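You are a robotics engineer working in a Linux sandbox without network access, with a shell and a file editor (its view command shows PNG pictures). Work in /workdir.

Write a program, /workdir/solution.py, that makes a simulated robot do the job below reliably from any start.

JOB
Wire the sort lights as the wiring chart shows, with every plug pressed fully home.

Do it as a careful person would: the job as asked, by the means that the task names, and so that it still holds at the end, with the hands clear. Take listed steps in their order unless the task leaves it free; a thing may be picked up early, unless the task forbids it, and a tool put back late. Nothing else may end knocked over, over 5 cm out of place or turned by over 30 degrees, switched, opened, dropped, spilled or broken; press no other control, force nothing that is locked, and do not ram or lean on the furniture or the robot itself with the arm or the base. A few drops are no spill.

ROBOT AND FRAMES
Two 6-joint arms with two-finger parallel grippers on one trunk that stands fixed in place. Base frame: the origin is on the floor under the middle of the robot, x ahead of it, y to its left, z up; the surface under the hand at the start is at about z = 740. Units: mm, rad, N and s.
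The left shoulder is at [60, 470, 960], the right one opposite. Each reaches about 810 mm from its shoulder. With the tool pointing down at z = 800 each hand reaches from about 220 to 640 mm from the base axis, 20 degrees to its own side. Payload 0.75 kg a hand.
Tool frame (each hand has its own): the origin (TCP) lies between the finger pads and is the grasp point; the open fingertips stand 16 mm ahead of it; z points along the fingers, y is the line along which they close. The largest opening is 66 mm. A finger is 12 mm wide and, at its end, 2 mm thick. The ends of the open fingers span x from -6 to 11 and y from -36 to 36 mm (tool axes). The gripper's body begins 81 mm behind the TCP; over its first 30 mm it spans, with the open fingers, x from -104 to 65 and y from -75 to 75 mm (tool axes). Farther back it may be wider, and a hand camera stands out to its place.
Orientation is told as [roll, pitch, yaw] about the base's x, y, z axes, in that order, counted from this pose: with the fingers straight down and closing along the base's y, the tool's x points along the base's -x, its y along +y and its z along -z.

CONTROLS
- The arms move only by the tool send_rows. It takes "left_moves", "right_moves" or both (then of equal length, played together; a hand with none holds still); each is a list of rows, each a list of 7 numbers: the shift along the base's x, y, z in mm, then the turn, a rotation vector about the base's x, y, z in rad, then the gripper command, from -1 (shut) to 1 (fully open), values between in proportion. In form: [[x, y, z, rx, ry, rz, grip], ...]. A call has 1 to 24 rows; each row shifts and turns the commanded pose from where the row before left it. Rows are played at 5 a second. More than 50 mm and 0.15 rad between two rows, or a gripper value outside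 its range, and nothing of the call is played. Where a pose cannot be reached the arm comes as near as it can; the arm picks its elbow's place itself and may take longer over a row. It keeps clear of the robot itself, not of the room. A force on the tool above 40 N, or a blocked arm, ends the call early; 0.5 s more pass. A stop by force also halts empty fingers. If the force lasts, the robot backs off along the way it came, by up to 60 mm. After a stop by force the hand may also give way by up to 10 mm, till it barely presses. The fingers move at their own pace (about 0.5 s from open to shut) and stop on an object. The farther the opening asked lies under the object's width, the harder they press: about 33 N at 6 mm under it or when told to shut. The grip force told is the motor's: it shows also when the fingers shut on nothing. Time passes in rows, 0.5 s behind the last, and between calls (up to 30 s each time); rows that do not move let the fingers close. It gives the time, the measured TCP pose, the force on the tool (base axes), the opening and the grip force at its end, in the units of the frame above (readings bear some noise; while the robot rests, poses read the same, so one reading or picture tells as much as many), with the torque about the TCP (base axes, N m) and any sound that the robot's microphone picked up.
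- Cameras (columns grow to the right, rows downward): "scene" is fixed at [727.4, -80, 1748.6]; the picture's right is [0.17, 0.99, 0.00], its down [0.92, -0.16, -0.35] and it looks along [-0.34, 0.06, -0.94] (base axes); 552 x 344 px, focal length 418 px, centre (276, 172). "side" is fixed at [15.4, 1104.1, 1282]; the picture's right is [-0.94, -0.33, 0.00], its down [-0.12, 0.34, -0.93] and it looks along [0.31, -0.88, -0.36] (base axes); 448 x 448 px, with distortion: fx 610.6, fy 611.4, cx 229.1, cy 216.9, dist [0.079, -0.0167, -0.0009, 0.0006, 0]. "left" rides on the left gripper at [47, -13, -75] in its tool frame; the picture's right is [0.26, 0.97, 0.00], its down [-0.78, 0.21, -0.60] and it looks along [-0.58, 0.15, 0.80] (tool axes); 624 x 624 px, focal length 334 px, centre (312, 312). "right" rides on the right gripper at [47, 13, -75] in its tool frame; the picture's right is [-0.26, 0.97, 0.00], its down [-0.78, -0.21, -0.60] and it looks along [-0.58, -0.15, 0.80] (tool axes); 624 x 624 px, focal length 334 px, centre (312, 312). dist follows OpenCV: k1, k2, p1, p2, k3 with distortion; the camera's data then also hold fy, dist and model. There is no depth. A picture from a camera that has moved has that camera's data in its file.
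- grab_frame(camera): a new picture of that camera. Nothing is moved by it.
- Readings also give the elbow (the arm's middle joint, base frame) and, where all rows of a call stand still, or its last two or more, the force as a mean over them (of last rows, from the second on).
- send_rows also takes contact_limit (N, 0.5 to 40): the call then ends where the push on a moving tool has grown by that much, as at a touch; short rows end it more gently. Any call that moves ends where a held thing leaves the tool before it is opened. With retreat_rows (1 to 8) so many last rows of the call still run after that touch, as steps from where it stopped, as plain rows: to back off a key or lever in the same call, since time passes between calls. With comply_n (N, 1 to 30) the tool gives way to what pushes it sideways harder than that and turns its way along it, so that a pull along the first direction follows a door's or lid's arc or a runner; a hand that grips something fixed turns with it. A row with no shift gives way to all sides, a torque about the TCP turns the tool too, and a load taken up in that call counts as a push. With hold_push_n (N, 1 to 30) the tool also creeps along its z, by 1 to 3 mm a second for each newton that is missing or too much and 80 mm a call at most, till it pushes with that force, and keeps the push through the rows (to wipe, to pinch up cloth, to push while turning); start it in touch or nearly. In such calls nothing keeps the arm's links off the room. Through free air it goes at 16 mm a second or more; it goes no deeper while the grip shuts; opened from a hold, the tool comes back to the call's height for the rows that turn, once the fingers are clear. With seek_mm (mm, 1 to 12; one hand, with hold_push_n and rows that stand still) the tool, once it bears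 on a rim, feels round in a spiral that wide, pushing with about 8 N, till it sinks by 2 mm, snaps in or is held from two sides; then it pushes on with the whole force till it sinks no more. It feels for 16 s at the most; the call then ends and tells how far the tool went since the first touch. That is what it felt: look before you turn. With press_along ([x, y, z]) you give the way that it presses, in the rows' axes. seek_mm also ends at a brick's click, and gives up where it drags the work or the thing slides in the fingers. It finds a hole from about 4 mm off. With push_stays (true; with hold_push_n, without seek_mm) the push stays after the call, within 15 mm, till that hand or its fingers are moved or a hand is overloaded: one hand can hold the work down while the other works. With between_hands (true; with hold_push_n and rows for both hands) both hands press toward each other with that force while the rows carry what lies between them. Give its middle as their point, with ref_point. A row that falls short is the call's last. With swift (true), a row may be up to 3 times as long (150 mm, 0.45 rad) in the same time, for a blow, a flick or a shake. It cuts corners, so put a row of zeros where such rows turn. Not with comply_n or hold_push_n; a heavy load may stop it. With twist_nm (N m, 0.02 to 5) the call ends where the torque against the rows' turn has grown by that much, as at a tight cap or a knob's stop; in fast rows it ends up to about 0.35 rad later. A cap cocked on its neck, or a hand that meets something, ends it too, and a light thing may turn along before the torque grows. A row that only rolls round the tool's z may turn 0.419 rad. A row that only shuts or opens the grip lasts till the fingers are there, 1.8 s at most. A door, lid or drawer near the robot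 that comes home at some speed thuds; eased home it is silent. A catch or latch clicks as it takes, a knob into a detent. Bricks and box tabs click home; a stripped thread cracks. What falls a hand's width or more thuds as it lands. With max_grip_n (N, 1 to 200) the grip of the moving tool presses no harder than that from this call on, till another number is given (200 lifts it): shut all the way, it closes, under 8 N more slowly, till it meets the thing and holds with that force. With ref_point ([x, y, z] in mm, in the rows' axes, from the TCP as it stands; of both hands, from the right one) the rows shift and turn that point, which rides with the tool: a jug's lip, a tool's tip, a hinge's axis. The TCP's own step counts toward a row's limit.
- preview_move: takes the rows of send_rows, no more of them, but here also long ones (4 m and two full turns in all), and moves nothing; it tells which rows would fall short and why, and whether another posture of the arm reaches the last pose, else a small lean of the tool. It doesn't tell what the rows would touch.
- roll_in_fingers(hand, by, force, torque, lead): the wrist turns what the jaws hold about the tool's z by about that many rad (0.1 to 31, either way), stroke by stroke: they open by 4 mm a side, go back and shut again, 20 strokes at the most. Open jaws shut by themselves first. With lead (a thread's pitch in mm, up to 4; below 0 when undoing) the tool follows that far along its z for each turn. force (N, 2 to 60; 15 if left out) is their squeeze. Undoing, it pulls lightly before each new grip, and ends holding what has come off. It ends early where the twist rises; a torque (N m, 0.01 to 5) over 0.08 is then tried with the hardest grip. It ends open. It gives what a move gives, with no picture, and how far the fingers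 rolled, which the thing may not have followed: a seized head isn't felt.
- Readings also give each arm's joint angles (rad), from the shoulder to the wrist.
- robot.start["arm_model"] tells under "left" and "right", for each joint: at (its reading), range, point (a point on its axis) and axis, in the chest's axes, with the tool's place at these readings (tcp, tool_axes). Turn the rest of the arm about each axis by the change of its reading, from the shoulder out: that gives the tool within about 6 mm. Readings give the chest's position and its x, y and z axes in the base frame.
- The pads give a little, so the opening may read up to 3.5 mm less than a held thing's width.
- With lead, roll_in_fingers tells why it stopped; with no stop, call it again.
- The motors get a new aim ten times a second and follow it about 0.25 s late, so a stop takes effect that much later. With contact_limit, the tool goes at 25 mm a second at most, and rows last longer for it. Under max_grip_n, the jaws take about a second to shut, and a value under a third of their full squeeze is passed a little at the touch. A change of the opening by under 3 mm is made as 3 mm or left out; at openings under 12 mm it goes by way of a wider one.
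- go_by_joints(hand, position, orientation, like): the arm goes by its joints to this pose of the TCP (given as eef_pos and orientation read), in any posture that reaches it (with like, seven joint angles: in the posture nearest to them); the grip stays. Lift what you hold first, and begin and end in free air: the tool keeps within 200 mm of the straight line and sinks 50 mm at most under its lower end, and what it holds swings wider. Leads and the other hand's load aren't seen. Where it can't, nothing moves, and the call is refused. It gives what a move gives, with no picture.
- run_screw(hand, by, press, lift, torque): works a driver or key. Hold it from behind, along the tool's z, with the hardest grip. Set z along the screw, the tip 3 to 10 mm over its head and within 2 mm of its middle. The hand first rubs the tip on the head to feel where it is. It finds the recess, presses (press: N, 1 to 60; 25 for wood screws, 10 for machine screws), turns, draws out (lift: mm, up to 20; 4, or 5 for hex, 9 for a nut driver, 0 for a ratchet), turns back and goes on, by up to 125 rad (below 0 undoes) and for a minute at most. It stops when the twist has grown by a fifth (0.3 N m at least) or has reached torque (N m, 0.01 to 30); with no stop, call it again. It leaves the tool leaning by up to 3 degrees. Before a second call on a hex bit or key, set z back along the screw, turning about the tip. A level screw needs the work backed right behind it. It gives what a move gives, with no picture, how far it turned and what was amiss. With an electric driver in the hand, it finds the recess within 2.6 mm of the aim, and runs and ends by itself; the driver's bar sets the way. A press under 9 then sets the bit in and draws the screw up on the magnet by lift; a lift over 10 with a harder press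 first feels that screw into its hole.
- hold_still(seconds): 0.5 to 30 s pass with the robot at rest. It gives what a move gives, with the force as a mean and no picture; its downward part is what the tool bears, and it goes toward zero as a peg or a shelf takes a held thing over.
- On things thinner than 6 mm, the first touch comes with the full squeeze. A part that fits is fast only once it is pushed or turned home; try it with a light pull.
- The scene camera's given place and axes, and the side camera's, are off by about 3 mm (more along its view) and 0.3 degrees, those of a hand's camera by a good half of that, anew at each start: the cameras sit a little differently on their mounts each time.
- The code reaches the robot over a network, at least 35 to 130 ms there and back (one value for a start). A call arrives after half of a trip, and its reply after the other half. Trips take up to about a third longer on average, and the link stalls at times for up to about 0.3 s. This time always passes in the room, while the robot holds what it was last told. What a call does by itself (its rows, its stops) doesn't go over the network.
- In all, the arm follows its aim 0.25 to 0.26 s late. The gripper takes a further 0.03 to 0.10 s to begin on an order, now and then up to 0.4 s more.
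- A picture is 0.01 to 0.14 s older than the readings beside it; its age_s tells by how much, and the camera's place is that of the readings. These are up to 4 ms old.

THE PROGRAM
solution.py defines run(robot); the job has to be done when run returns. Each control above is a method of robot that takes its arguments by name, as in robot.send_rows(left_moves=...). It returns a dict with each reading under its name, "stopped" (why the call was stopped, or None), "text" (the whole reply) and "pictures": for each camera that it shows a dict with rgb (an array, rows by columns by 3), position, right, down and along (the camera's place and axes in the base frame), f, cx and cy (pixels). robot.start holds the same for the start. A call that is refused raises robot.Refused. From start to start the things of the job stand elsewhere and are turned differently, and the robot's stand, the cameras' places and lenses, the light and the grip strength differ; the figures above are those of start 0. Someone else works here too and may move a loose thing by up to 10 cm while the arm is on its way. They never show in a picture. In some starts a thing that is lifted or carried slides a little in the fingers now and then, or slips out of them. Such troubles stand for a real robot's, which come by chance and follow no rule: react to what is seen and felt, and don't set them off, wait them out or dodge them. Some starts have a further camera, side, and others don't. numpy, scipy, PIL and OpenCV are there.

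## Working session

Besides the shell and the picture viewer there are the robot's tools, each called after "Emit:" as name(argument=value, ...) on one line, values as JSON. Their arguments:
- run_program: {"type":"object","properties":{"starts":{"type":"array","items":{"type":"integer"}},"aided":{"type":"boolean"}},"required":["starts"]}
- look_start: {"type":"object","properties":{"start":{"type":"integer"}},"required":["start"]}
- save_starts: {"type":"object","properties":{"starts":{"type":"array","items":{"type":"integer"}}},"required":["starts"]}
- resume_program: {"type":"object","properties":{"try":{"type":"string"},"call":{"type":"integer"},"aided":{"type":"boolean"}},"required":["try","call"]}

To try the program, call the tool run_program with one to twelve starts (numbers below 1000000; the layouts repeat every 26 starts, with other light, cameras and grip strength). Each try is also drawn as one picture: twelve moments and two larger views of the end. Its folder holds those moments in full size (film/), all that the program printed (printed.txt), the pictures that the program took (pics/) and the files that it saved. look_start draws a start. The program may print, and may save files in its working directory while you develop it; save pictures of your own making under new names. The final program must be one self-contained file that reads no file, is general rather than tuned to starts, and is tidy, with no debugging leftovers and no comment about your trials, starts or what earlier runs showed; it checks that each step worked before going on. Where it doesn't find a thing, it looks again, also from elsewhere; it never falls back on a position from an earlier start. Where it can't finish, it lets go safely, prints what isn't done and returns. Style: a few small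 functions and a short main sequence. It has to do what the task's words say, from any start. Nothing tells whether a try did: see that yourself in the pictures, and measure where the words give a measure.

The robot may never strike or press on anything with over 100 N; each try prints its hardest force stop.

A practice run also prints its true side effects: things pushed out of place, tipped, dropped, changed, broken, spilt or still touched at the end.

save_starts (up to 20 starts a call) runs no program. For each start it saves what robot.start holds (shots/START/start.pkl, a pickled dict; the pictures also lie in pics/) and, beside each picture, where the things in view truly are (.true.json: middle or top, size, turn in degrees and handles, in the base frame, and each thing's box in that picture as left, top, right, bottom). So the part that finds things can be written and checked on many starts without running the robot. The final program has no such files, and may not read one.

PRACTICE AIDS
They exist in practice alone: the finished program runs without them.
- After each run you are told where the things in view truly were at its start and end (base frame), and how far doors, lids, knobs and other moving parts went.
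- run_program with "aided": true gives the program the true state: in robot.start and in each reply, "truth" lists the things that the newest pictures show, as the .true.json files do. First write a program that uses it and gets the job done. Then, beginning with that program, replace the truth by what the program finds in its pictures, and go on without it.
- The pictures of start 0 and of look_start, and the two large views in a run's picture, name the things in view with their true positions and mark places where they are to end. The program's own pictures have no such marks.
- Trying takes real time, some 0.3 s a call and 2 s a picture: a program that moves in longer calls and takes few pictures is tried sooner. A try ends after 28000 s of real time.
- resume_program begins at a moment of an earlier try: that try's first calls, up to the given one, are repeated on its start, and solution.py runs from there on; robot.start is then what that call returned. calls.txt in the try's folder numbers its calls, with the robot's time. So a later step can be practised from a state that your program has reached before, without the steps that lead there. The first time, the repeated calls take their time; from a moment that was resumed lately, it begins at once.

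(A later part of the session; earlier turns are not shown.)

View /workdir/dev/a.png

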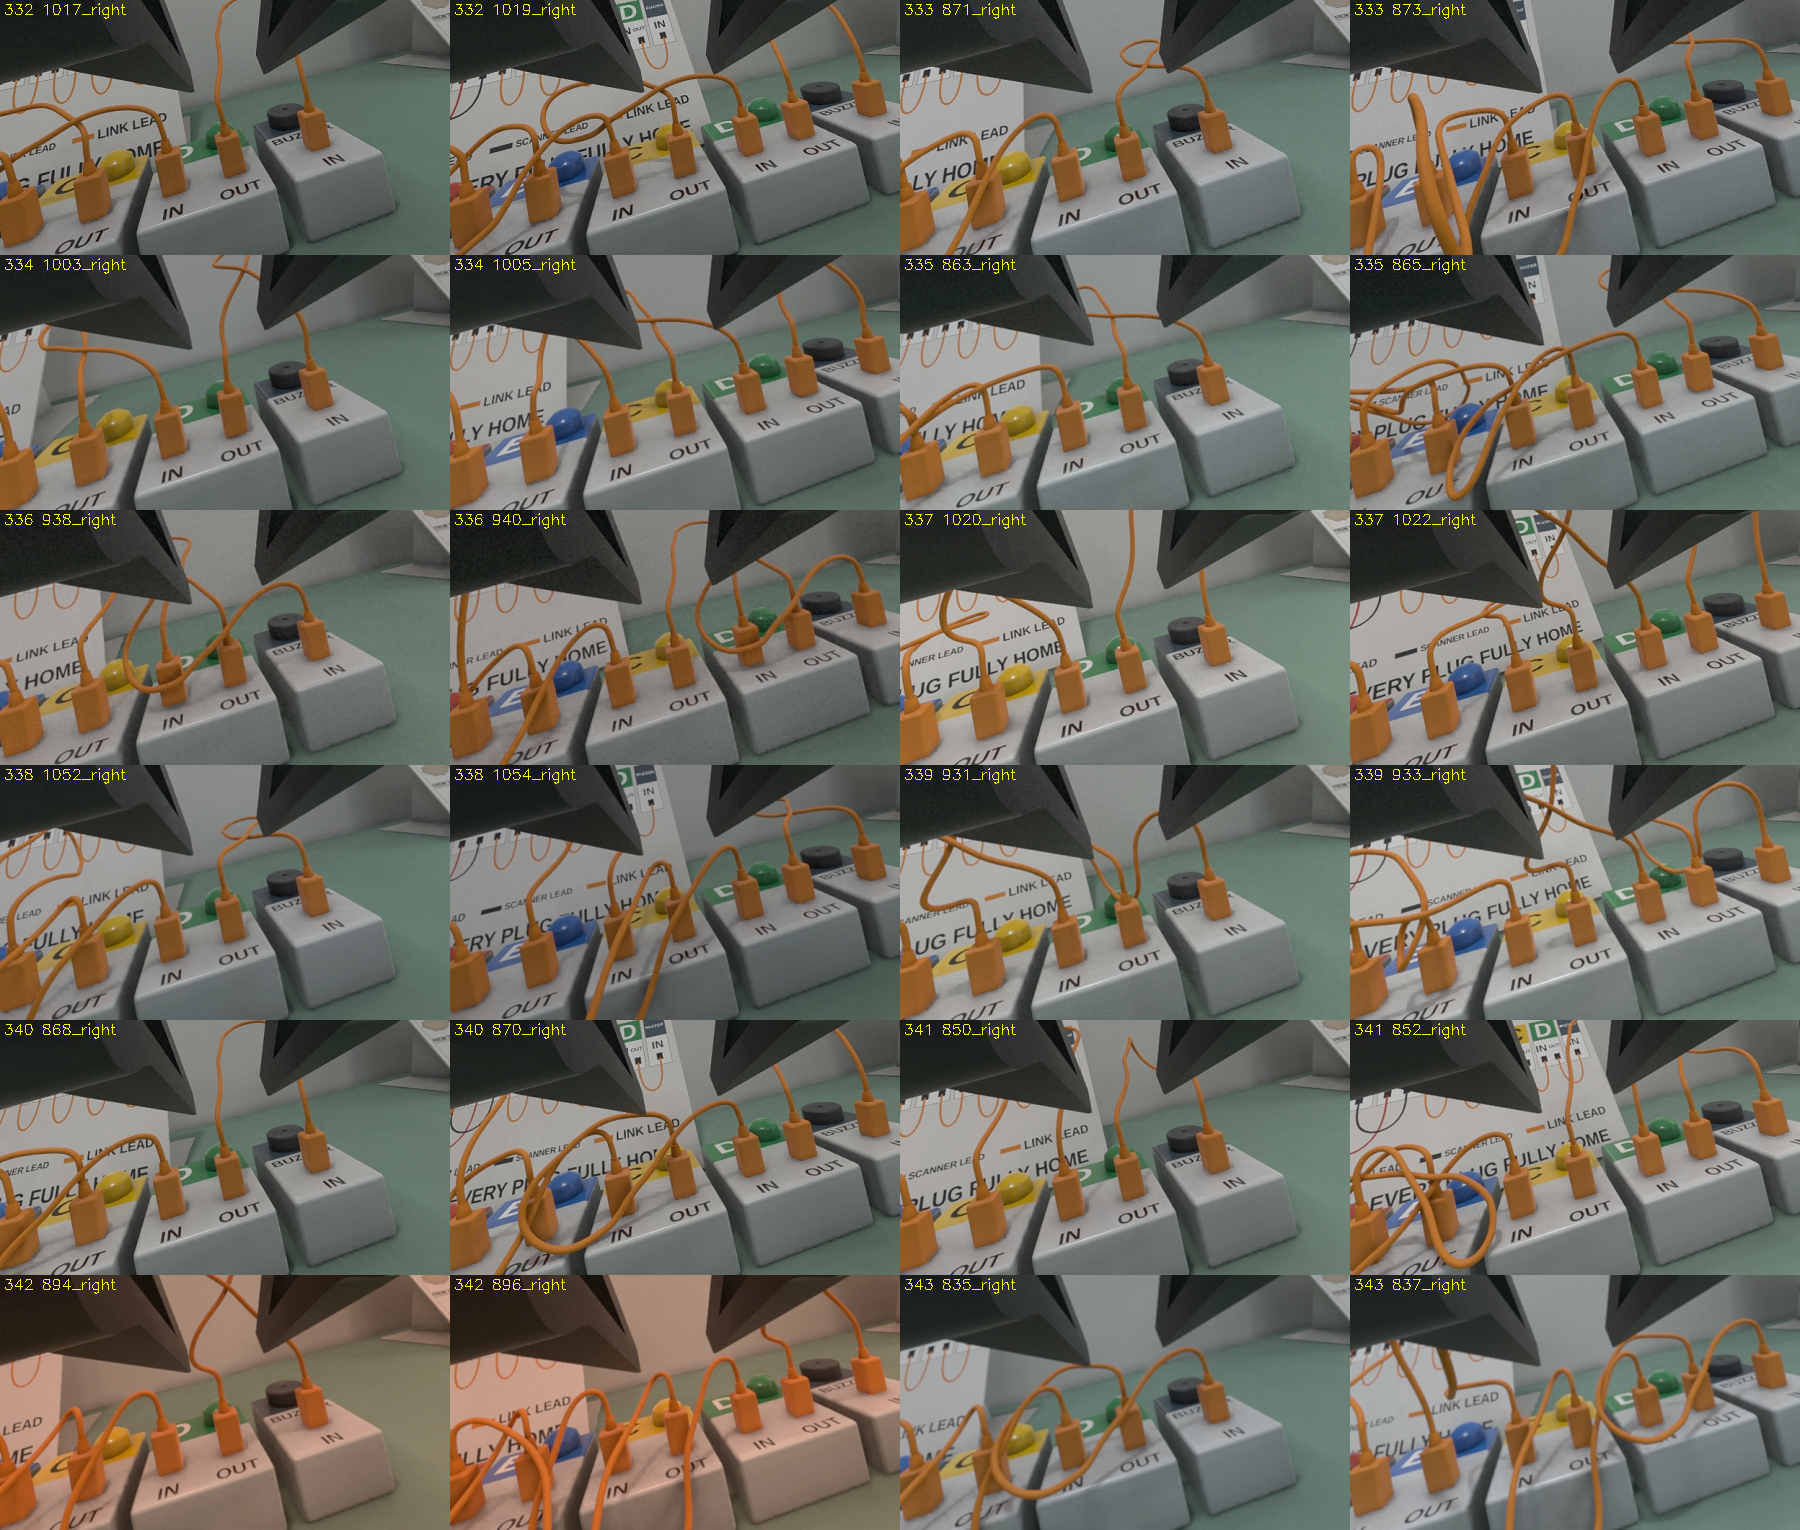

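Emit:
run_program(starts=[332,333,334,335,336,337,338,339,340,341,342,343])

```text
start 332: the program ran to its end; ended at 1179 s after 977 calls; force stops 1, the hardest at 47 N; side effects: none; picture: runs/074_start332/film.png
truly, at the start (base frame, mm): power lead middle [361.0, 229.0, 743.0]; power plug middle [462.0, 199.0, 746.0], turned -120.0 degrees; power plug middle [436.0, 155.0, 746.0], turned -120.0 degrees; scanner lead middle [364.0, -104.0, 743.0]; scanner plug middle [460.0, -61.0, 746.0], turned -80.0 degrees; scanner plug middle [469.0, -112.0, 746.0], turned -80.0 degrees; link lead middle [345.0, 323.0, 743.0]; link plug middle [449.0, 352.0, 747.0], turned -88.0 degrees; link plug middle [451.0, 300.0, 747.0], turned -88.0 degrees; link lead middle [323.0, 29.0, 743.0]; link plug middle [427.0, 59.0, 747.0], turned -88.0 degrees; link plug middle [429.0, 7.0, 747.0], turned -88.0 degrees; link lead middle [354.0, -198.0, 743.0]; link plug middle [460.0, -178.0, 747.0], turned -93.0 degrees; link plug middle [457.0, -230.0, 747.0], turned -93.0 degrees; link lead middle [298.0, -330.0, 743.0]
truly, at the end (base frame, mm): power lead middle [544.0, 221.0, 860.0]; power plug middle [555.0, 142.0, 796.0], turned 89.0 degrees; power plug middle [555.0, 320.0, 796.0], turned -92.0 degrees; scanner lead middle [547.0, 153.0, 871.0]; scanner plug middle [555.0, 92.0, 797.0], turned 88.0 degrees; scanner plug middle [555.0, 230.0, 797.0], turned -91.0 degrees; link lead middle [508.0, -2.0, 843.0]; link plug middle [555.0, 42.0, 794.0], turned 90.0 degrees; link plug middle [555.0, -28.0, 794.0], turned -90.0 degrees; link lead middle [558.0, -65.0, 824.0]; link plug middle [555.0, -126.0, 794.0], turned -89.0 degrees; link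 plug middle [555.0, -73.0, 794.0], turned 90.0 degrees; link lead middle [555.0, -146.0, 817.0]; link plug middle [555.0, -171.0, 794.0], turned 90.0 degrees; link plug middle [555.0, -224.0, 794.0], turned 91.0 degrees; link lead middle [567.0, -241.0, 842.0]
pressing in BUZZER IN: stopped in row 2 (right hand): the force on the tool passed its limit at 47 N (the readings are from after the stop); the commanded pose is now the measured one
A OUT - B IN: the plug does not find the socket B IN
CONTROLLER OUT - A IN: this hand cannot bring the plug to its socket as it holds it
SCANNER DATA - CONTROLLER DATA: this hand cannot bring the plug to its socket as it holds it
All leads are wired and their plugs are home.

start 333: the program ran to its end; ended at 1064 s after 833 calls; force stops 0; side effects: none; picture: runs/074_start333/film.png
truly, at the start (base frame, mm): power lead middle [325.0, 317.0, 743.0]; power plug middle [417.0, 367.0, 746.0], turned -76.0 degrees; power plug middle [430.0, 317.0, 746.0], turned -76.0 degrees; scanner lead middle [337.0, 122.0, 743.0]; scanner plug middle [430.0, 171.0, 746.0], turned -77.0 degrees; scanner plug middle [442.0, 120.0, 746.0], turned -77.0 degrees; link lead middle [367.0, 495.0, 743.0]; link plug middle [474.0, 504.0, 747.0], turned -99.0 degrees; link plug middle [466.0, 453.0, 747.0], turned -99.0 degrees; link lead middle [340.0, 236.0, 743.0]; link plug middle [440.0, 277.0, 747.0], turned -81.0 degrees; link plug middle [448.0, 225.0, 747.0], turned -81.0 degrees; link lead middle [257.0, 18.0, 743.0]; link plug middle [347.0, 76.0, 747.0], turned -71.0 degrees; link plug middle [364.0, 27.0, 747.0], turned -71.0 degrees; link lead middle [339.0, -76.0, 743.0]
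truly, at the end (base frame, mm): power lead middle [549.0, 404.0, 816.0]; power plug middle [555.0, 520.0, 796.0], turned 179.0 degrees; power plug middle [554.0, 342.0, 797.0], turned 89.0 degrees; scanner lead middle [578.0, 363.0, 868.0]; scanner plug middle [555.0, 292.0, 797.0], turned 88.0 degrees; scanner plug middle [555.0, 430.0, 797.0], turned -92.0 degrees; link lead middle [600.0, 219.0, 877.0]; link plug middle [555.0, 172.0, 794.0], turned 90.0 degrees; link plug middle [555.0, 242.0, 794.0], turned 90.0 degrees; link lead middle [534.0, 84.0, 794.0]; link plug middle [555.0, 74.0, 794.0], turned 90.0 degrees; link plug middle [555.0, 128.0, 794.0], turned -90.0 degrees; link lead middle [520.0, 2.0, 836.0]; link plug middle [555.0, 30.0, 794.0], turned -91.0 degrees; link plug middle [555.0, -24.0, 794.0], turned 90.0 degrees; link lead middle [538.0, -51.0, 806.0]
C OUT - D IN: the plug sits badly in the fingers
A OUT - B IN: this hand cannot bring the plug to its socket as it holds it
A OUT - B IN: this hand cannot bring the plug to its socket as it holds it
All leads are wired and their plugs are home.

start 334: the program ran to its end; ended at 1163 s after 987 calls; force stops 0; side effects: none; picture: runs/074_start334/film.png
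truly, at the start (base frame, mm): power lead middle [341.0, 214.0, 744.0]; power plug middle [410.0, 293.0, 746.0], turned -55.0 degrees; power plug middle [440.0, 251.0, 746.0], turned -55.0 degrees; scanner lead middle [318.0, 90.0, 743.0]; scanner plug middle [419.0, 64.0, 746.0], turned -119.0 degrees; scanner plug middle [394.0, 18.0, 746.0], turned -119.0 degrees; link lead middle [380.0, 427.0, 743.0]; link plug middle [484.0, 455.0, 747.0], turned -89.0 degrees; link plug middle [485.0, 403.0, 747.0], turned -89.0 degrees; link lead middle [324.0, 170.0, 744.0]; link plug middle [432.0, 173.0, 747.0], turned -102.0 degrees; link plug middle [420.0, 122.0, 747.0], turned -102.0 degrees; link lead middle [370.0, -103.0, 743.0]; link plug middle [472.0, -67.0, 747.0], turned -84.0 degrees; link plug middle [477.0, -119.0, 747.0], turned -84.0 degrees; link lead middle [288.0, -162.0, 743.0]
truly, at the end (base frame, mm): power lead middle [548.0, 327.0, 886.0]; power plug middle [556.0, 420.0, 797.0], turned -90.0 degrees; power plug middle [555.0, 242.0, 796.0], turned -90.0 degrees; scanner lead middle [602.0, 264.0, 824.0]; scanner plug middle [555.0, 330.0, 797.0], turned -90.0 degrees; scanner plug middle [555.0, 192.0, 797.0], turned 91.0 degrees; link lead middle [531.0, 58.0, 798.0]; link plug middle [555.0, 142.0, 794.0], turned 90.0 degrees; link plug middle [554.0, 71.0, 795.0], turned 90.0 degrees; link lead middle [559.0, 34.0, 816.0]; link plug middle [555.0, -26.0, 794.0], turned -90.0 degrees; link plug middle [555.0, 28.0, 794.0], turned 90.0 degrees; link lead middle [589.0, -91.0, 880.0]; link plug middle [555.0, -124.0, 794.0], turned -90.0 degrees; link plug middle [555.0, -71.0, 794.0], turned 90.0 degrees; link lead middle [594.0, -161.0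, 862.0]
A OUT - B IN: this hand cannot bring the plug to its socket as it holds it
POWER DC - CONTROLLER DC: the fingers do not come down beside the plug
All leads are wired and their plugs are home.

start 335: the program ran to its end; ended at 1033 s after 870 calls; force stops 0; side effects: none; picture: runs/074_start335/film.png
truly, at the start (base frame, mm): power lead middle [289.0, 302.0, 743.0]; power plug middle [391.0, 329.0, 746.0], turned -89.0 degrees; power plug middle [392.0, 277.0, 746.0], turned -89.0 degrees; scanner lead middle [272.0, 35.0, 743.0]; scanner plug middle [350.0, 106.0, 746.0], turned -62.0 degrees; scanner plug middle [375.0, 60.0, 746.0], turned -62.0 degrees; link lead middle [302.0, 406.0, 743.0]; link plug middle [403.0, 441.0, 747.0], turned -85.0 degrees; link plug middle [408.0, 390.0, 747.0], turned -85.0 degrees; link lead middle [289.0, 164.0, 743.0]; link plug middle [371.0, 234.0, 747.0], turned -63.0 degrees; link plug middle [394.0, 187.0, 747.0], turned -63.0 degrees; link lead middle [278.0, -72.0, 744.0]; link plug middle [373.0, -9.0, 747.0], turned -67.0 degrees; link plug middle [376.0, -56.0, 747.0], turned -61.0 degrees; link lead middle [283.0, -132.0, 744.0]
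truly, at the end (base frame, mm): power lead middle [495.0, 356.0, 813.0]; power plug middle [505.0, 470.0, 796.0], turned 179.0 degrees; power plug middle [505.0, 292.0, 796.0], turned 89.0 degrees; scanner lead middle [491.0, 276.0, 810.0]; scanner plug middle [505.0, 380.0, 797.0], turned 90.0 degrees; scanner plug middle [505.0, 242.0, 797.0], turned 88.0 degrees; link lead middle [507.0, 104.0, 822.0]; link plug middle [505.0, 192.0, 794.0], turned 90.0 degrees; link plug middle [505.0, 122.0, 794.0], turned 90.0 degrees; link lead middle [551.0, 25.0, 820.0]; link plug middle [505.0, 78.0, 794.0], turned -89.0 degrees; link plug middle [505.0, 24.0, 794.0], turned 91.0 degrees; link lead middle [523.0, 7.0, 834.0]; link plug middle [505.0, -74.0, 794.0], turned -90.0 degrees; link plug middle [505.0, -20.0, 794.0], turned 90.0 degrees; link lead middle [497.0, -91.0, 821.0]
C OUT - D IN: the fingers do not come down beside the plug
All leads are wired and their plugs are home.

start 336: the program ran to its end; ended at 1109 s after 921 calls; force stops 1, the hardest at 42 N; side effects: none; picture: runs/074_start336/film.png
truly, at the start (base frame, mm): power lead middle [328.0, 264.0, 743.0]; power plug middle [427.0, 298.0, 746.0], turned -86.0 degrees; power plug middle [432.0, 246.0, 746.0], turned -85.0 degrees; scanner lead middle [343.0, 63.0, 743.0]; scanner plug middle [447.0, 76.0, 746.0], turned -97.0 degrees; scanner plug middle [441.0, 24.0, 746.0], turned -97.0 degrees; link lead middle [341.0, 421.0, 743.0]; link plug middle [448.0, 433.0, 747.0], turned -97.0 degrees; link plug middle [442.0, 381.0, 747.0], turned -97.0 degrees; link lead middle [341.0, 156.0, 743.0]; link plug middle [447.0, 175.0, 747.0], turned -94.0 degrees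; link plug middle [444.0, 123.0, 747.0], turned -94.0 degrees; link lead middle [315.0, -29.0, 743.0]; link plug middle [421.0, -44.0, 747.0], turned -112.0 degrees; link plug middle [402.0, -92.0, 747.0], turned -112.0 degrees; link lead middle [315.0, -204.0, 743.0]
truly, at the end (base frame, mm): power lead middle [549.0, 306.0, 816.0]; power plug middle [555.0, 420.0, 796.0], turned 176.0 degrees; power plug middle [555.0, 242.0, 796.0], turned 91.0 degrees; scanner lead middle [573.0, 260.0, 872.0]; scanner plug middle [555.0, 192.0, 797.0], turned 90.0 degrees; scanner plug middle [555.0, 329.0, 797.0], turned -90.0 degrees; link lead middle [538.0, 58.0, 812.0]; link plug middle [555.0, 142.0, 794.0], turned 90.0 degrees; link plug middle [555.0, 72.0, 794.0], turned 90.0 degrees; link lead middle [532.0, -24.0, 880.0]; link plug middle [555.0, 28.0, 794.0], turned 89.0 degrees; link plug middle [555.0, -26.0, 794.0], turned -90.0 degrees; link lead middle [544.0, -52.0, 803.0]; link plug middle [555.0, -70.0, 794.0], turned 90.0 degrees; link plug middle [555.0, -124.0, 794.0], turned 91.0 degrees; link lead middle [605.0, -214.0, 869.0]
B OUT - C IN: this hand cannot bring the plug to its socket as it holds it
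B OUT - C IN: this hand cannot bring the plug to its socket as it holds it
B OUT - C IN: this hand cannot bring the plug to its socket as it holds it
pressing in D IN: stopped in row 2 (right hand): the force on the tool passed its limit at 42 N (the readings are from after the stop); the commanded pose is now the measured one
All leads are wired and their plugs are home.

start 337: the program ran to its end; ended at 1166 s after 979 calls; force stops 0; side effects: none; picture: runs/074_start337/film.png
truly, at the start (base frame, mm): power lead middle [321.0, 164.0, 743.0]; power plug middle [425.0, 196.0, 746.0], turned -81.0 degrees; power plug middle [420.0, 152.0, 746.0], turned -82.0 degrees; scanner lead middle [356.0, -106.0, 743.0]; scanner plug middle [450.0, -58.0, 746.0], turned -78.0 degrees; scanner plug middle [461.0, -109.0, 746.0], turned -77.0 degrees; link lead middle [338.0, 353.0, 743.0]; link plug middle [445.0, 343.0, 747.0], turned -109.0 degrees; link plug middle [428.0, 294.0, 747.0], turned -109.0 degrees; link lead middle [370.0, 81.0, 743.0]; link plug middle [478.0, 90.0, 747.0], turned -96.0 degrees; link plug middle [468.0, 40.0, 747.0], turned -102.0 degrees; link lead middle [375.0, -211.0, 743.0]; link plug middle [475.0, -174.0, 747.0], turned -84.0 degrees; link plug middle [481.0, -225.0, 747.0], turned -84.0 degrees; link lead middle [305.0, -279.0, 743.0]
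truly, at the end (base frame, mm): power lead middle [545.0, 194.0, 819.0]; power plug middle [555.0, 142.0, 796.0], turned 89.0 degrees; power plug middle [555.0, 320.0, 796.0], turned -1.0 degrees; scanner lead middle [535.0, 149.0, 808.0]; scanner plug middle [555.0, 92.0, 797.0], turned 88.0 degrees; scanner plug middle [555.0, 230.0, 797.0], turned -92.0 degrees; link lead middle [544.0, 65.0, 821.0]; link plug middle [555.0, 42.0, 794.0], turned 91.0 degrees; link plug middle [555.0, -27.0, 794.0], turned -90.0 degrees; link lead middle [537.0, -82.0, 796.0]; link plug middle [555.0, -126.0, 794.0], turned -90.0 degrees; link plug middle [555.0, -72.0, 794.0], turned 90.0 degrees; link lead middle [610.0, -204.0, 840.0]; link plug middle [555.0, -170.0, 794.0], turned 90.0 degrees; link plug middle [555.0, -224.0, 794.0], turned 90.0 degrees; link lead middle [545.0, -279.0, 884.0]
A OUT - B IN: this hand cannot bring the plug to its socket as it holds it
A OUT - B IN: this hand cannot bring the plug to its socket as it holds it
A OUT - B IN: this hand cannot bring the plug to its socket as it holds it
A OUT - B IN: this hand cannot bring the plug to its socket as it holds it
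CONTROLLER OUT - A IN: this hand cannot bring the plug to its socket as it holds it
SCANNER DATA - CONTROLLER DATA: this hand cannot bring the plug to its socket as it holds it
SCANNER DATA - CONTROLLER DATA: this hand cannot bring the plug to its socket as it holds it
All leads are wired and their plugs are home.

start 338: the program ran to its end; ended at 1164 s after 1013 calls; force stops 0; side effects: none; picture: runs/074_start338/film.png
truly, at the start (base frame, mm): power lead middle [345.0, 251.0, 743.0]; power plug middle [450.0, 262.0, 746.0], turned -98.0 degrees; power plug middle [443.0, 211.0, 746.0], turned -98.0 degrees; scanner lead middle [327.0, -27.0, 743.0]; scanner plug middle [425.0, 13.0, 746.0], turned -82.0 degrees; scanner plug middle [432.0, -39.0, 746.0], turned -82.0 degrees; link lead middle [302.0, 339.0, 743.0]; link plug middle [408.0, 353.0, 747.0], turned -96.0 degrees; link plug middle [403.0, 301.0, 747.0], turned -96.0 degrees; link lead middle [323.0, 94.0, 743.0]; link plug middle [420.0, 139.0, 747.0], turned -79.0 degrees; link plug middle [430.0, 88.0, 747.0], turned -79.0 degrees; link lead middle [288.0, -157.0, 745.0]; link plug middle [379.0, -95.0, 747.0], turned -70.0 degrees; link plug middle [395.0, -153.0, 750.0], turned -72.0 degrees; link lead middle [366.0, -184.0, 743.0]
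truly, at the end (base frame, mm): power lead middle [567.0, 274.0, 852.0]; power plug middle [555.0, 370.0, 796.0], turned 84.0 degrees; power plug middle [555.0, 192.0, 796.0], turned 94.0 degrees; scanner lead middle [582.0, 213.0, 867.0]; scanner plug middle [555.0, 143.0, 797.0], turned 90.0 degrees; scanner plug middle [555.0, 280.0, 797.0], turned -91.0 degrees; link lead middle [555.0, 6.0, 821.0]; link plug middle [555.0, 92.0, 794.0], turned 90.0 degrees; link plug middle [555.0, 22.0, 794.0], turned 90.0 degrees; link lead middle [528.0, -32.0, 791.0]; link plug middle [555.0, -75.0, 794.0], turned -90.0 degrees; link plug middle [555.0, -22.0, 794.0], turned 90.0 degrees; link lead middle [607.0, -163.0, 856.0]; link plug middle [555.0, -120.0, 794.0], turned 90.0 degrees; link plug middle [555.0, -174.0, 794.0], turned -89.0 degrees; link lead middle [527.0, -204.0, 808.0]
C OUT - D IN: this hand cannot bring the plug to its socket as it holds it
C OUT - D IN: this hand cannot bring the plug to its socket as it holds it
A OUT - B IN: the plug is not where it was seen
A OUT - B IN: the other end of the lead in A OUT is not found
A OUT - B IN: the plug is not where it was seen
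A OUT - B IN: the other end of the lead in A OUT is not found
All leads are wired and their plugs are home.

start 339: the program ran to its end; ended at 1065 s after 938 calls; force stops 0; side effects: none; picture: runs/074_start339/film.png
truly, at the start (base frame, mm): power lead middle [326.0, 208.0, 743.0]; power plug middle [429.0, 230.0, 746.0], turned -92.0 degrees; power plug middle [428.0, 178.0, 746.0], turned -92.0 degrees; scanner lead middle [266.0, -38.0, 743.0]; scanner plug middle [341.0, 36.0, 747.0], turned -59.0 degrees; scanner plug middle [367.0, -9.0, 746.0], turned -60.0 degrees; link lead middle [303.0, 370.0, 743.0]; link plug middle [404.0, 333.0, 747.0], turned -124.0 degrees; link plug middle [375.0, 290.0, 747.0], turned -124.0 degrees; link lead middle [310.0, 43.0, 743.0]; link plug middle [407.0, 91.0, 747.0], turned -77.0 degrees; link plug middle [418.0, 40.0, 747.0], turned -77.0 degrees; link lead middle [246.0, -187.0, 743.0]; link plug middle [321.0, -110.0, 747.0], turned -58.0 degrees; link plug middle [349.0, -154.0, 747.0], turned -58.0 degrees; link lead middle [321.0, -250.0, 743.0]
truly, at the end (base frame, mm): power lead middle [503.0, 252.0, 820.0]; power plug middle [505.0, 370.0, 796.0], turned -180.0 degrees; power plug middle [505.0, 193.0, 797.0], turned 90.0 degrees; scanner lead middle [535.0, 208.0, 861.0]; scanner plug middle [505.0, 142.0, 797.0], turned 90.0 degrees; scanner plug middle [505.0, 279.0, 797.0], turned -90.0 degrees; link lead middle [553.0, 66.0, 874.0]; link plug middle [505.0, 22.0, 794.0], turned 90.0 degrees; link plug middle [505.0, 92.0, 794.0], turned 90.0 degrees; link lead middle [489.0, -31.0, 797.0]; link plug middle [505.0, -76.0, 794.0], turned -90.0 degrees; link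 plug middle [505.0, -22.0, 794.0], turned 89.0 degrees; link lead middle [496.0, -114.0, 841.0]; link plug middle [505.0, -174.0, 794.0], turned -90.0 degrees; link plug middle [505.0, -120.0, 794.0], turned 91.0 degrees; link lead middle [502.0, -217.0, 873.0]
A OUT - B IN: this hand cannot bring the plug to its socket as it holds it
All leads are wired and their plugs are home.

start 340: the program ran to its end; ended at 1041 s after 831 calls; force stops 0; side effects: none; picture: runs/074_start340/film.png
truly, at the start (base frame, mm): power lead middle [346.0, 219.0, 743.0]; power plug middle [440.0, 267.0, 746.0], turned -77.0 degrees; power plug middle [452.0, 216.0, 746.0], turned -77.0 degrees; scanner lead middle [342.0, 43.0, 743.0]; scanner plug middle [439.0, 84.0, 746.0], turned -81.0 degrees; scanner plug middle [446.0, 33.0, 746.0], turned -81.0 degrees; link lead middle [271.0, 313.0, 743.0]; link plug middle [378.0, 328.0, 747.0], turned -96.0 degrees; link plug middle [372.0, 276.0, 747.0], turned -96.0 degrees; link lead middle [373.0, 140.0, 743.0]; link plug middle [474.0, 176.0, 747.0], turned -84.0 degrees; link plug middle [479.0, 124.0, 747.0], turned -84.0 degrees; link lead middle [359.0, -106.0, 743.0]; link plug middle [452.0, -51.0, 747.0], turned -73.0 degrees; link plug middle [467.0, -101.0, 747.0], turned -73.0 degrees; link lead middle [353.0, -242.0, 743.0]
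truly, at the end (base frame, mm): power lead middle [563.0, 307.0, 814.0]; power plug middle [555.0, 242.0, 796.0], turned 90.0 degrees; power plug middle [555.0, 420.0, 796.0], turned -3.0 degrees; scanner lead middle [543.0, 225.0, 811.0]; scanner plug middle [555.0, 329.0, 797.0], turned 90.0 degrees; scanner plug middle [555.0, 192.0, 797.0], turned 90.0 degrees; link lead middle [531.0, 76.0, 797.0]; link plug middle [555.0, 72.0, 794.0], turned 90.0 degrees; link plug middle [555.0, 142.0, 794.0], turned -90.0 degrees; link lead middle [599.0, -18.0, 876.0]; link plug middle [555.0, -26.0, 794.0], turned 90.0 degrees; link plug middle [555.0, 28.0, 794.0], turned 90.0 degrees; link lead middle [544.0, -52.0, 810.0]; link plug middle [555.0, -70.0, 794.0], turned 90.0 degrees; link plug middle [555.0, -124.0, 794.0], turned 90.0 degrees; link lead middle [547.0, -139.0, 821.0]
B OUT - C IN: this hand cannot bring the plug to its socket as it holds it
CONTROLLER OUT - A IN: this hand cannot bring the plug to its socket as it holds it
All leads are wired and their plugs are home.

start 341: the program ran to its end; ended at 979 s after 860 calls; force stops 0; side effects: none; picture: runs/074_start341/film.png
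truly, at the start (base frame, mm): power lead middle [291.0, 275.0, 744.0]; power plug middle [388.0, 320.0, 746.0], turned -79.0 degrees; power plug middle [395.0, 268.0, 747.0], turned -77.0 degrees; scanner lead middle [321.0, 68.0, 743.0]; scanner plug middle [424.0, 49.0, 746.0], turned -115.0 degrees; scanner plug middle [402.0, 1.0, 746.0], turned -115.0 degrees; link lead middle [296.0, 407.0, 743.0]; link plug middle [397.0, 444.0, 747.0], turned -84.0 degrees; link plug middle [403.0, 392.0, 747.0], turned -84.0 degrees; link lead middle [327.0, 226.0, 743.0]; link plug middle [427.0, 186.0, 747.0], turned -125.0 degrees; link plug middle [396.0, 144.0, 747.0], turned -125.0 degrees; link lead middle [266.0, -60.0, 743.0]; link plug middle [372.0, -77.0, 747.0], turned -113.0 degrees; link plug middle [351.0, -125.0, 747.0], turned -113.0 degrees; link lead middle [272.0, -185.0, 743.0]
truly, at the end (base frame, mm): power lead middle [500.0, 306.0, 814.0]; power plug middle [505.0, 420.0, 796.0], turned -179.0 degrees; power plug middle [505.0, 242.0, 797.0], turned 89.0 degrees; scanner lead middle [529.0, 272.0, 885.0]; scanner plug middle [505.0, 330.0, 797.0], turned -90.0 degrees; scanner plug middle [505.0, 192.0, 797.0], turned 91.0 degrees; link lead middle [487.0, 62.0, 807.0]; link plug middle [505.0, 142.0, 794.0], turned 90.0 degrees; link plug middle [505.0, 72.0, 794.0], turned 90.0 degrees; link lead middle [498.0, -50.0, 822.0]; link plug middle [505.0, -26.0, 794.0], turned 90.0 degrees; link plug middle [505.0, 28.0, 794.0], turned 89.0 degrees; link lead middle [507.0, -46.0, 817.0]; link plug middle [505.0, -70.0, 794.0], turned 91.0 degrees; link plug middle [505.0, -124.0, 794.0], turned 90.0 degrees; link lead middle [547.0, -210.0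, 879.0]
All leads are wired and their plugs are home.

start 342: the program ran to its end; ended at 1031 s after 882 calls; force stops 0; side effects: none; picture: runs/074_start342/film.png
truly, at the start (base frame, mm): power lead middle [356.0, 331.0, 743.0]; power plug middle [461.0, 340.0, 746.0], turned -99.0 degrees; power plug middle [453.0, 289.0, 746.0], turned -99.0 degrees; scanner lead middle [327.0, 60.0, 743.0]; scanner plug middle [403.0, 132.0, 746.0], turned -60.0 degrees; scanner plug middle [429.0, 87.0, 746.0], turned -60.0 degrees; link lead middle [326.0, 438.0, 743.0]; link plug middle [433.0, 449.0, 747.0], turned -98.0 degrees; link plug middle [425.0, 398.0, 747.0], turned -98.0 degrees; link lead middle [376.0, 168.0, 743.0]; link plug middle [470.0, 218.0, 747.0], turned -73.0 degrees; link plug middle [485.0, 168.0, 747.0], turned -73.0 degrees; link lead middle [328.0, -38.0, 744.0]; link plug middle [427.0, 5.0, 747.0], turned -81.0 degrees; link plug middle [435.0, -47.0, 747.0], turned -81.0 degrees; link lead middle [264.0, -78.0, 743.0]
truly, at the end (base frame, mm): power lead middle [554.0, 352.0, 823.0]; power plug middle [555.0, 470.0, 796.0], turned 180.0 degrees; power plug middle [555.0, 292.0, 796.0], turned 120.0 degrees; scanner lead middle [540.0, 278.0, 808.0]; scanner plug middle [555.0, 380.0, 797.0], turned 89.0 degrees; scanner plug middle [555.0, 242.0, 797.0], turned 90.0 degrees; link lead middle [610.0, 169.0, 863.0]; link plug middle [555.0, 122.0, 794.0], turned 90.0 degrees; link plug middle [555.0, 192.0, 794.0], turned 89.0 degrees; link lead middle [533.0, 9.0, 805.0]; link plug middle [555.0, 78.0, 794.0], turned 90.0 degrees; link plug middle [555.0, 24.0, 794.0], turned 89.0 degrees; link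 lead middle [533.0, -15.0, 795.0]; link plug middle [555.0, -73.0, 794.0], turned -90.0 degrees; link plug middle [555.0, -20.0, 794.0], turned 90.0 degrees; link lead middle [531.0, -109.0, 800.0]
C OUT - D IN: this hand cannot bring the plug to its socket as it holds it
C OUT - D IN: this hand cannot bring the plug to its socket as it holds it
SCANNER DATA - CONTROLLER DATA: this hand cannot bring the plug to its socket as it holds it
All leads are wired and their plugs are home.

start 343: the program ran to its end; ended at 980 s after 799 calls; force stops 0; side effects: none; picture: runs/074_start343/film.png
truly, at the start (base frame, mm): power lead middle [334.0, 372.0, 743.0]; power plug middle [439.0, 372.0, 746.0], turned -104.0 degrees; power plug middle [426.0, 322.0, 746.0], turned -104.0 degrees; scanner lead middle [369.0, 152.0, 743.0]; scanner plug middle [474.0, 138.0, 746.0], turned -112.0 degrees; scanner plug middle [454.0, 90.0, 746.0], turned -112.0 degrees; link lead middle [374.0, 552.0, 743.0]; link plug middle [482.0, 558.0, 747.0], turned -101.0 degrees; link plug middle [472.0, 507.0, 747.0], turned -101.0 degrees; link lead middle [357.0, 249.0, 743.0]; link plug middle [464.0, 261.0, 747.0], turned -97.0 degrees; link plug middle [457.0, 209.0, 747.0], turned -97.0 degrees; link lead middle [333.0, 31.0, 743.0]; link plug middle [440.0, 46.0, 747.0], turned -96.0 degrees; link plug middle [434.0, -6.0, 747.0], turned -96.0 degrees; link lead middle [294.0, -115.0, 743.0]
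truly, at the end (base frame, mm): power lead middle [555.0, 400.0, 823.0]; power plug middle [555.0, 520.0, 796.0], turned 178.0 degrees; power plug middle [555.0, 342.0, 796.0], turned 89.0 degrees; scanner lead middle [585.0, 370.0, 883.0]; scanner plug middle [556.0, 430.0, 797.0], turned -90.0 degrees; scanner plug middle [555.0, 292.0, 797.0], turned 89.0 degrees; link lead middle [523.0, 165.0, 816.0]; link plug middle [555.0, 172.0, 794.0], turned 90.0 degrees; link plug middle [555.0, 242.0, 794.0], turned -90.0 degrees; link lead middle [604.0, 111.0, 861.0]; link plug middle [555.0, 128.0, 794.0], turned 90.0 degrees; link plug middle [555.0, 74.0, 794.0], turned 91.0 degrees; link lead middle [527.0, 7.0, 863.0]; link plug middle [555.0, 31.0, 794.0], turned -90.0 degrees; link plug middle [555.0, -24.0, 794.0], turned 90.0 degrees; link lead middle [530.0, -60.0, 799.0]
C OUT - D IN: this hand cannot bring the plug to its socket as it holds it
All leads are wired and their plugs are home.
```

```bash
cd /workdir && cmp solution.py final_073.py.txt && wc solution.py; cd /workdir/dev && cat t_last.py && python3 t_last.py a.png 074; cat pm.py; cat zz.py; ls /workdir; ls /workdir/*/ | tail -30
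```

```text
 1896 12721 92255 solution.py
import sys,glob,cv2,os,numpy as np
ims=[]
for d in sorted(sum([glob.glob(f'/workdir/runs/{r}_*') for r in sys.argv[2:]],[])):
    fs=sorted(glob.glob(d+'/pics/*.png'),key=lambda f:int(os.path.basename(f).split('_')[0]))
    i=max(k for k,f in enumerate(fs) if 'right' in f)
    while 'right' in fs[i-1]: i-=1
    for f in fs[i+1:i+3]:
        im=cv2.imread(f)[::-1,::-1][270:]
        im=cv2.resize((255*(im/255)**.7).astype(np.uint8),(450,255),interpolation=cv2.INTER_AREA)
        cv2.putText(im,d[-3:]+' '+os.path.basename(f)[:-4],(3,14),0,.5,(0,255,255),1); ims.append(im)
while len(ims)%4: ims.append(0*ims[0])
cv2.imwrite(sys.argv[1],np.vstack([np.hstack(ims[i:i+4]) for i in range(0,len(ims),4)]))
import sys,glob,cv2,numpy as np,os
a=sys.argv[1:]; cols,size=6,260
while a[0].startswith('-'):
    k=a.pop(0); v=int(a.pop(0))
    if k=='-c': cols=v
    else: size=v
run=glob.glob(f'/workdir/runs/{a[0]}*')[0]
fs=[f for f in sorted(glob.glob(run+'/pics/*.png'),key=lambda f:int(os.path.basename(f).split('_')[0])) if not os.path.basename(f).startswith('000')]
gr=[l.split()[:2] for l in open(run+'/calls.txt') if 'grab_frame' in l]
ims=[]
for s in a[1:]:
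    lo,hi=map(float,(s.split('-')*2)[:2])
    for f,(n,t) in zip(fs,gr):
        if lo<=float(t)<=hi+.99:
            im=cv2.imread(f); im=cv2.resize((255*(im/255)**.7).astype(np.uint8),(size,size),interpolation=cv2.INTER_AREA)[::-1,::-1].copy()
            cv2.putText(im,f'{os.path.basename(f)[:5]} c{n} {t}s',(3,14),0,.45,(0,255,255),1); ims.append(im)
while len(ims)%cols: ims.append(0*ims[0])
cv2.imwrite('/workdir/dev/a.png',np.vstack([np.hstack(ims[i:i+cols]) for i in range(0,len(ims),cols)]))
print(len(fs),len(gr),len(ims))
import sys,glob,cv2,numpy as np
run=sys.argv[1]; ims=[]
for a in sys.argv[2:]:
    n,x,y=a.split(',')
    f=glob.glob(f'/workdir/runs/{run}/pics/{n}_*.png')[0]
    im=cv2.imread(f)[::-1,::-1]
    x,y=int(x),int(y); h=80
    im=cv2.copyMakeBorder(im,h,h,h,h,0)[y:y+2*h,x:x+2*h]
    im=cv2.resize((255*(im/255)**.6).astype(np.uint8),(440,440),interpolation=cv2.INTER_CUBIC)
    cv2.putText(im,n,(3,14),0,.5,(0,255,255),1); ims.append(im)
while len(ims)%4: ims.append(0*ims[0])
cv2.imwrite('a.png',np.vstack([np.hstack(ims[i:i+4]) for i in range(0,len(ims),4)]))
dev
dev_v1
dev_v10
dev_v11
dev_v12
dev_v13
dev_v2
dev_v3
dev_v4
dev_v5
dev_v6
dev_v7
dev_v8
dev_v9
final_043.py.txt
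final_054.py.txt
final_071.py.txt
final_073.py.txt
pics
runs
shots
solution.py
start0
1
10
11
12
13
14
15
16
17
18
19
2
20
204
21
22
228
23
24
25
3
4
5
6
7
8
9

/workdir/start0/:
pics
```

View /workdir/dev/a.png

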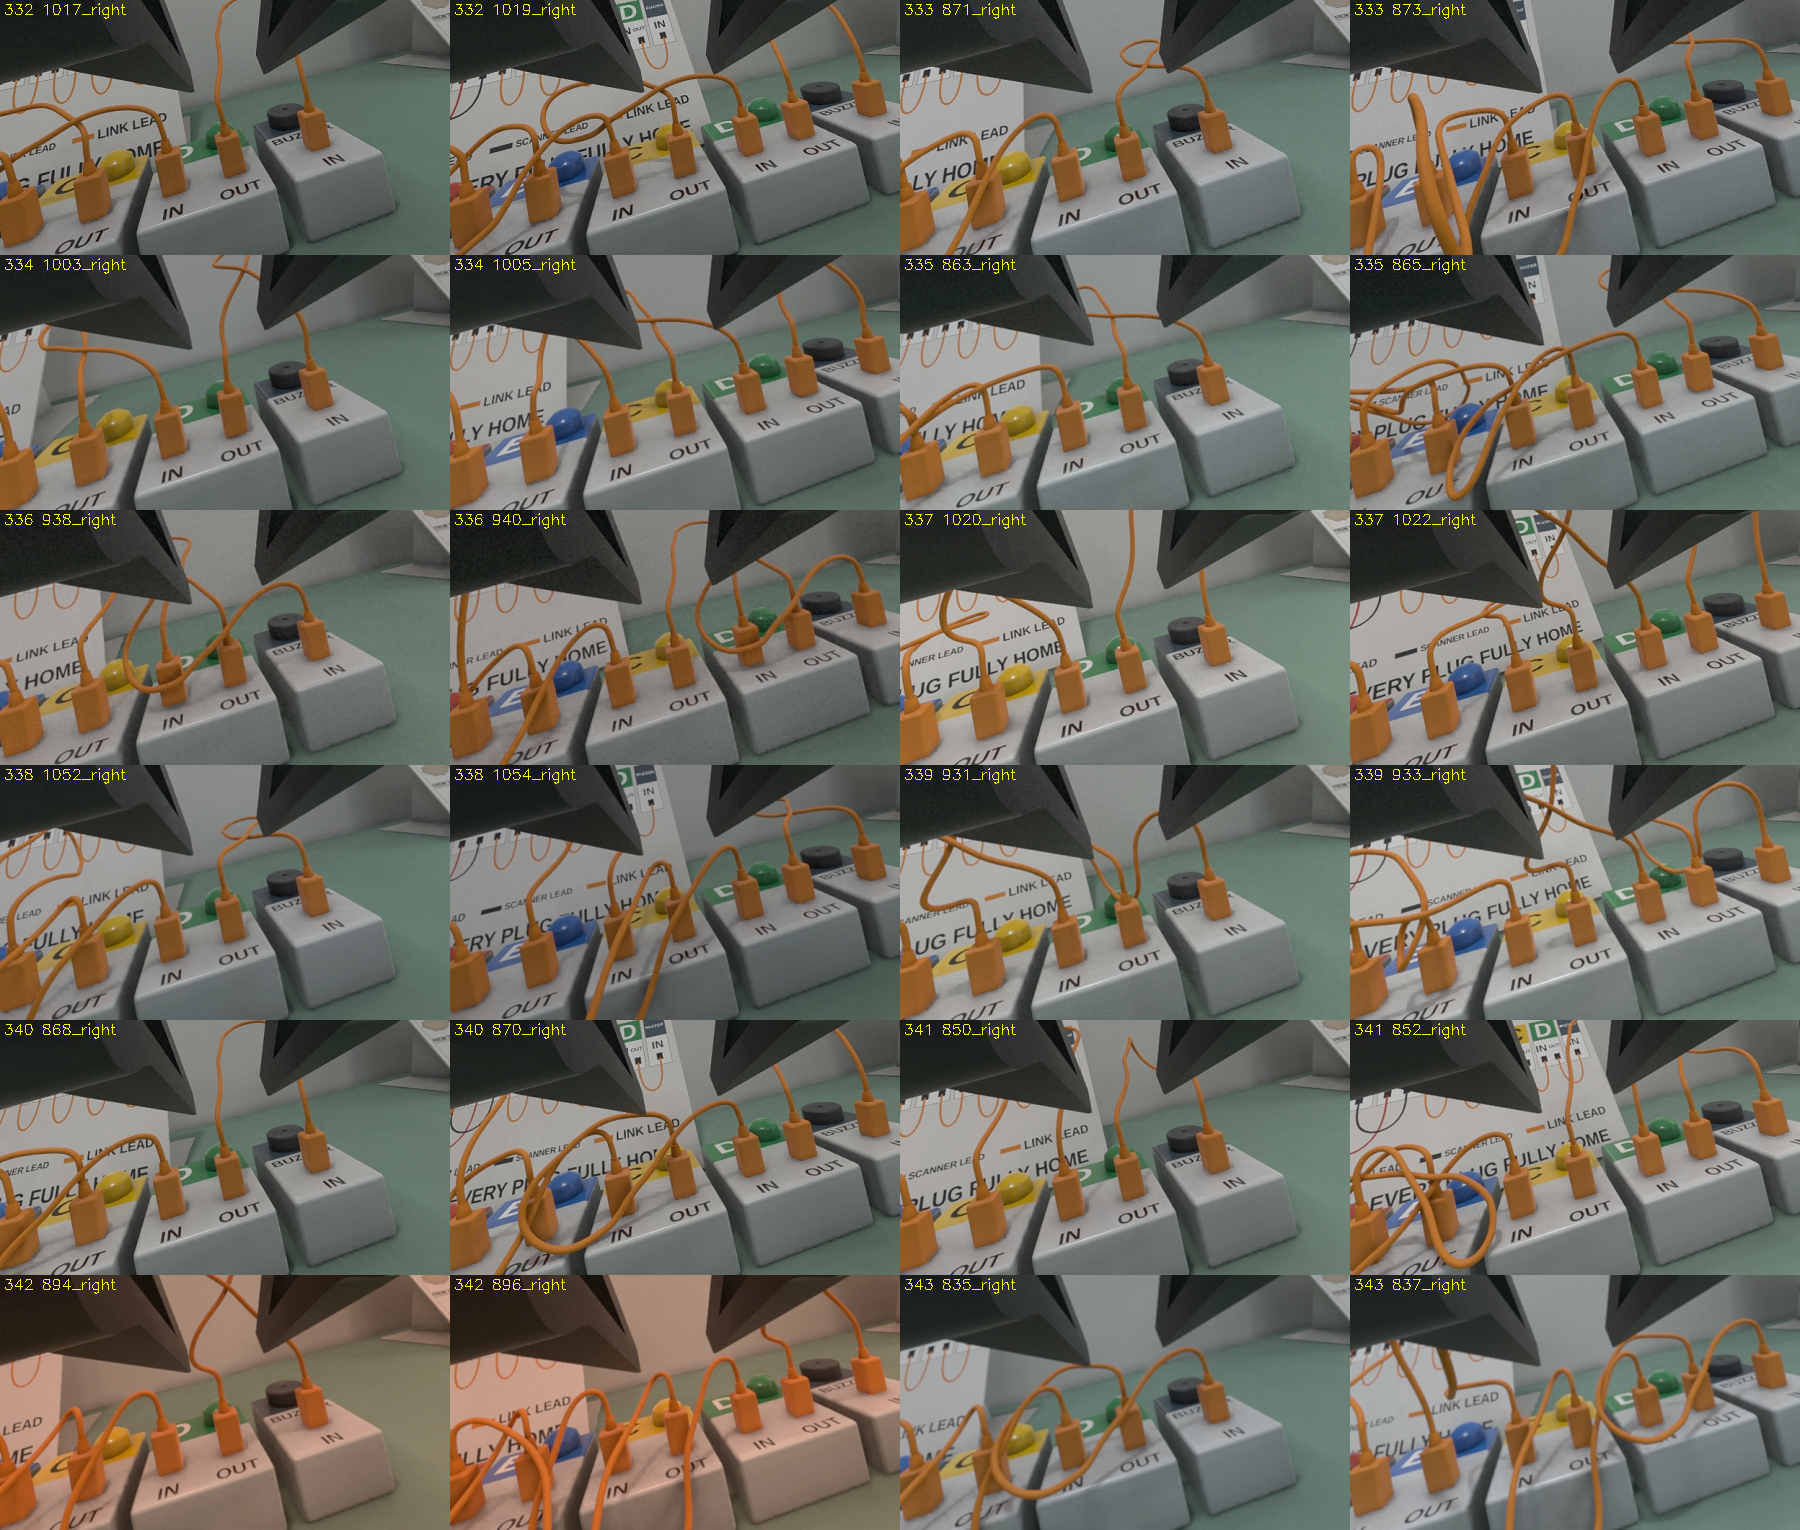

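```bash
cd /workdir/runs; ls -d 074*; cat 074_start334*/printed.txt; ls 074_start334*; tail -60 074_start334*/calls.txt
```

```text
074_start332
074_start333
074_start334
074_start335
074_start336
074_start337
074_start338
074_start339
074_start340
074_start341
074_start342
074_start343
A OUT - B IN: this hand cannot bring the plug to its socket as it holds it
POWER DC - CONTROLLER DC: the fingers do not come down beside the plug
All leads are wired and their plugs are home.
calls.txt
film
film.png
pics
printed.txt
solution.py
926 1098.3 s send_rows
927 1099.3 s send_rows
928 1100.3 s send_rows
929 1101.4 s send_rows
930 1102.4 s send_rows
931 1103.4 s send_rows
932 1104.4 s send_rows
933 1106.2 s send_rows
934 1107.5 s send_rows
935 1107.6 s grab_frame
936 1109.4 s go_by_joints
937 1111.0 s go_by_joints
938 1112.5 s go_by_joints
939 1115.8 s go_by_joints
940 1115.9 s grab_frame
941 1117.1 s go_by_joints
942 1117.2 s grab_frame
943 1118.6 s go_by_joints
944 1118.7 s grab_frame
945 1120.1 s go_by_joints
946 1120.2 s grab_frame
947 1122.0 s go_by_joints
948 1123.5 s go_by_joints
949 1125.1 s go_by_joints
950 1129.5 s send_rows
951 1129.6 s grab_frame
952 1131.1 s go_by_joints
953 1131.2 s grab_frame
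954 1132.5 s go_by_joints
955 1133.3 s send_rows
956 1133.4 s grab_frame
957 1133.6 s grab_frame
958 1134.7 s send_rows
959 1136.1 s send_rows
960 1136.9 s send_rows
961 1137.7 s send_rows
962 1138.8 s send_rows
963 1139.6 s send_rows
964 1140.4 s send_rows
965 1141.4 s send_rows
966 1142.4 s send_rows
967 1143.4 s send_rows
968 1144.4 s send_rows
969 1145.6 s send_rows
970 1146.8 s send_rows
971 1147.8 s send_rows
972 1148.8 s send_rows
973 1150.0 s send_rows
974 1150.1 s grab_frame
975 1151.2 s go_by_joints
976 1151.3 s grab_frame
977 1152.4 s go_by_joints
978 1153.4 s send_rows
979 1153.5 s grab_frame
980 1154.9 s go_by_joints
981 1155.0 s grab_frame
982 1158.7 s go_by_joints
983 1158.8 s grab_frame
984 1161.7 s go_by_joints
985 1162.5 s go_by_joints
```

```bash
cd /workdir/dev && python3 pm.py -c 3 -s 560 074_start334 1129-1165
```

```text
104 104 9
```

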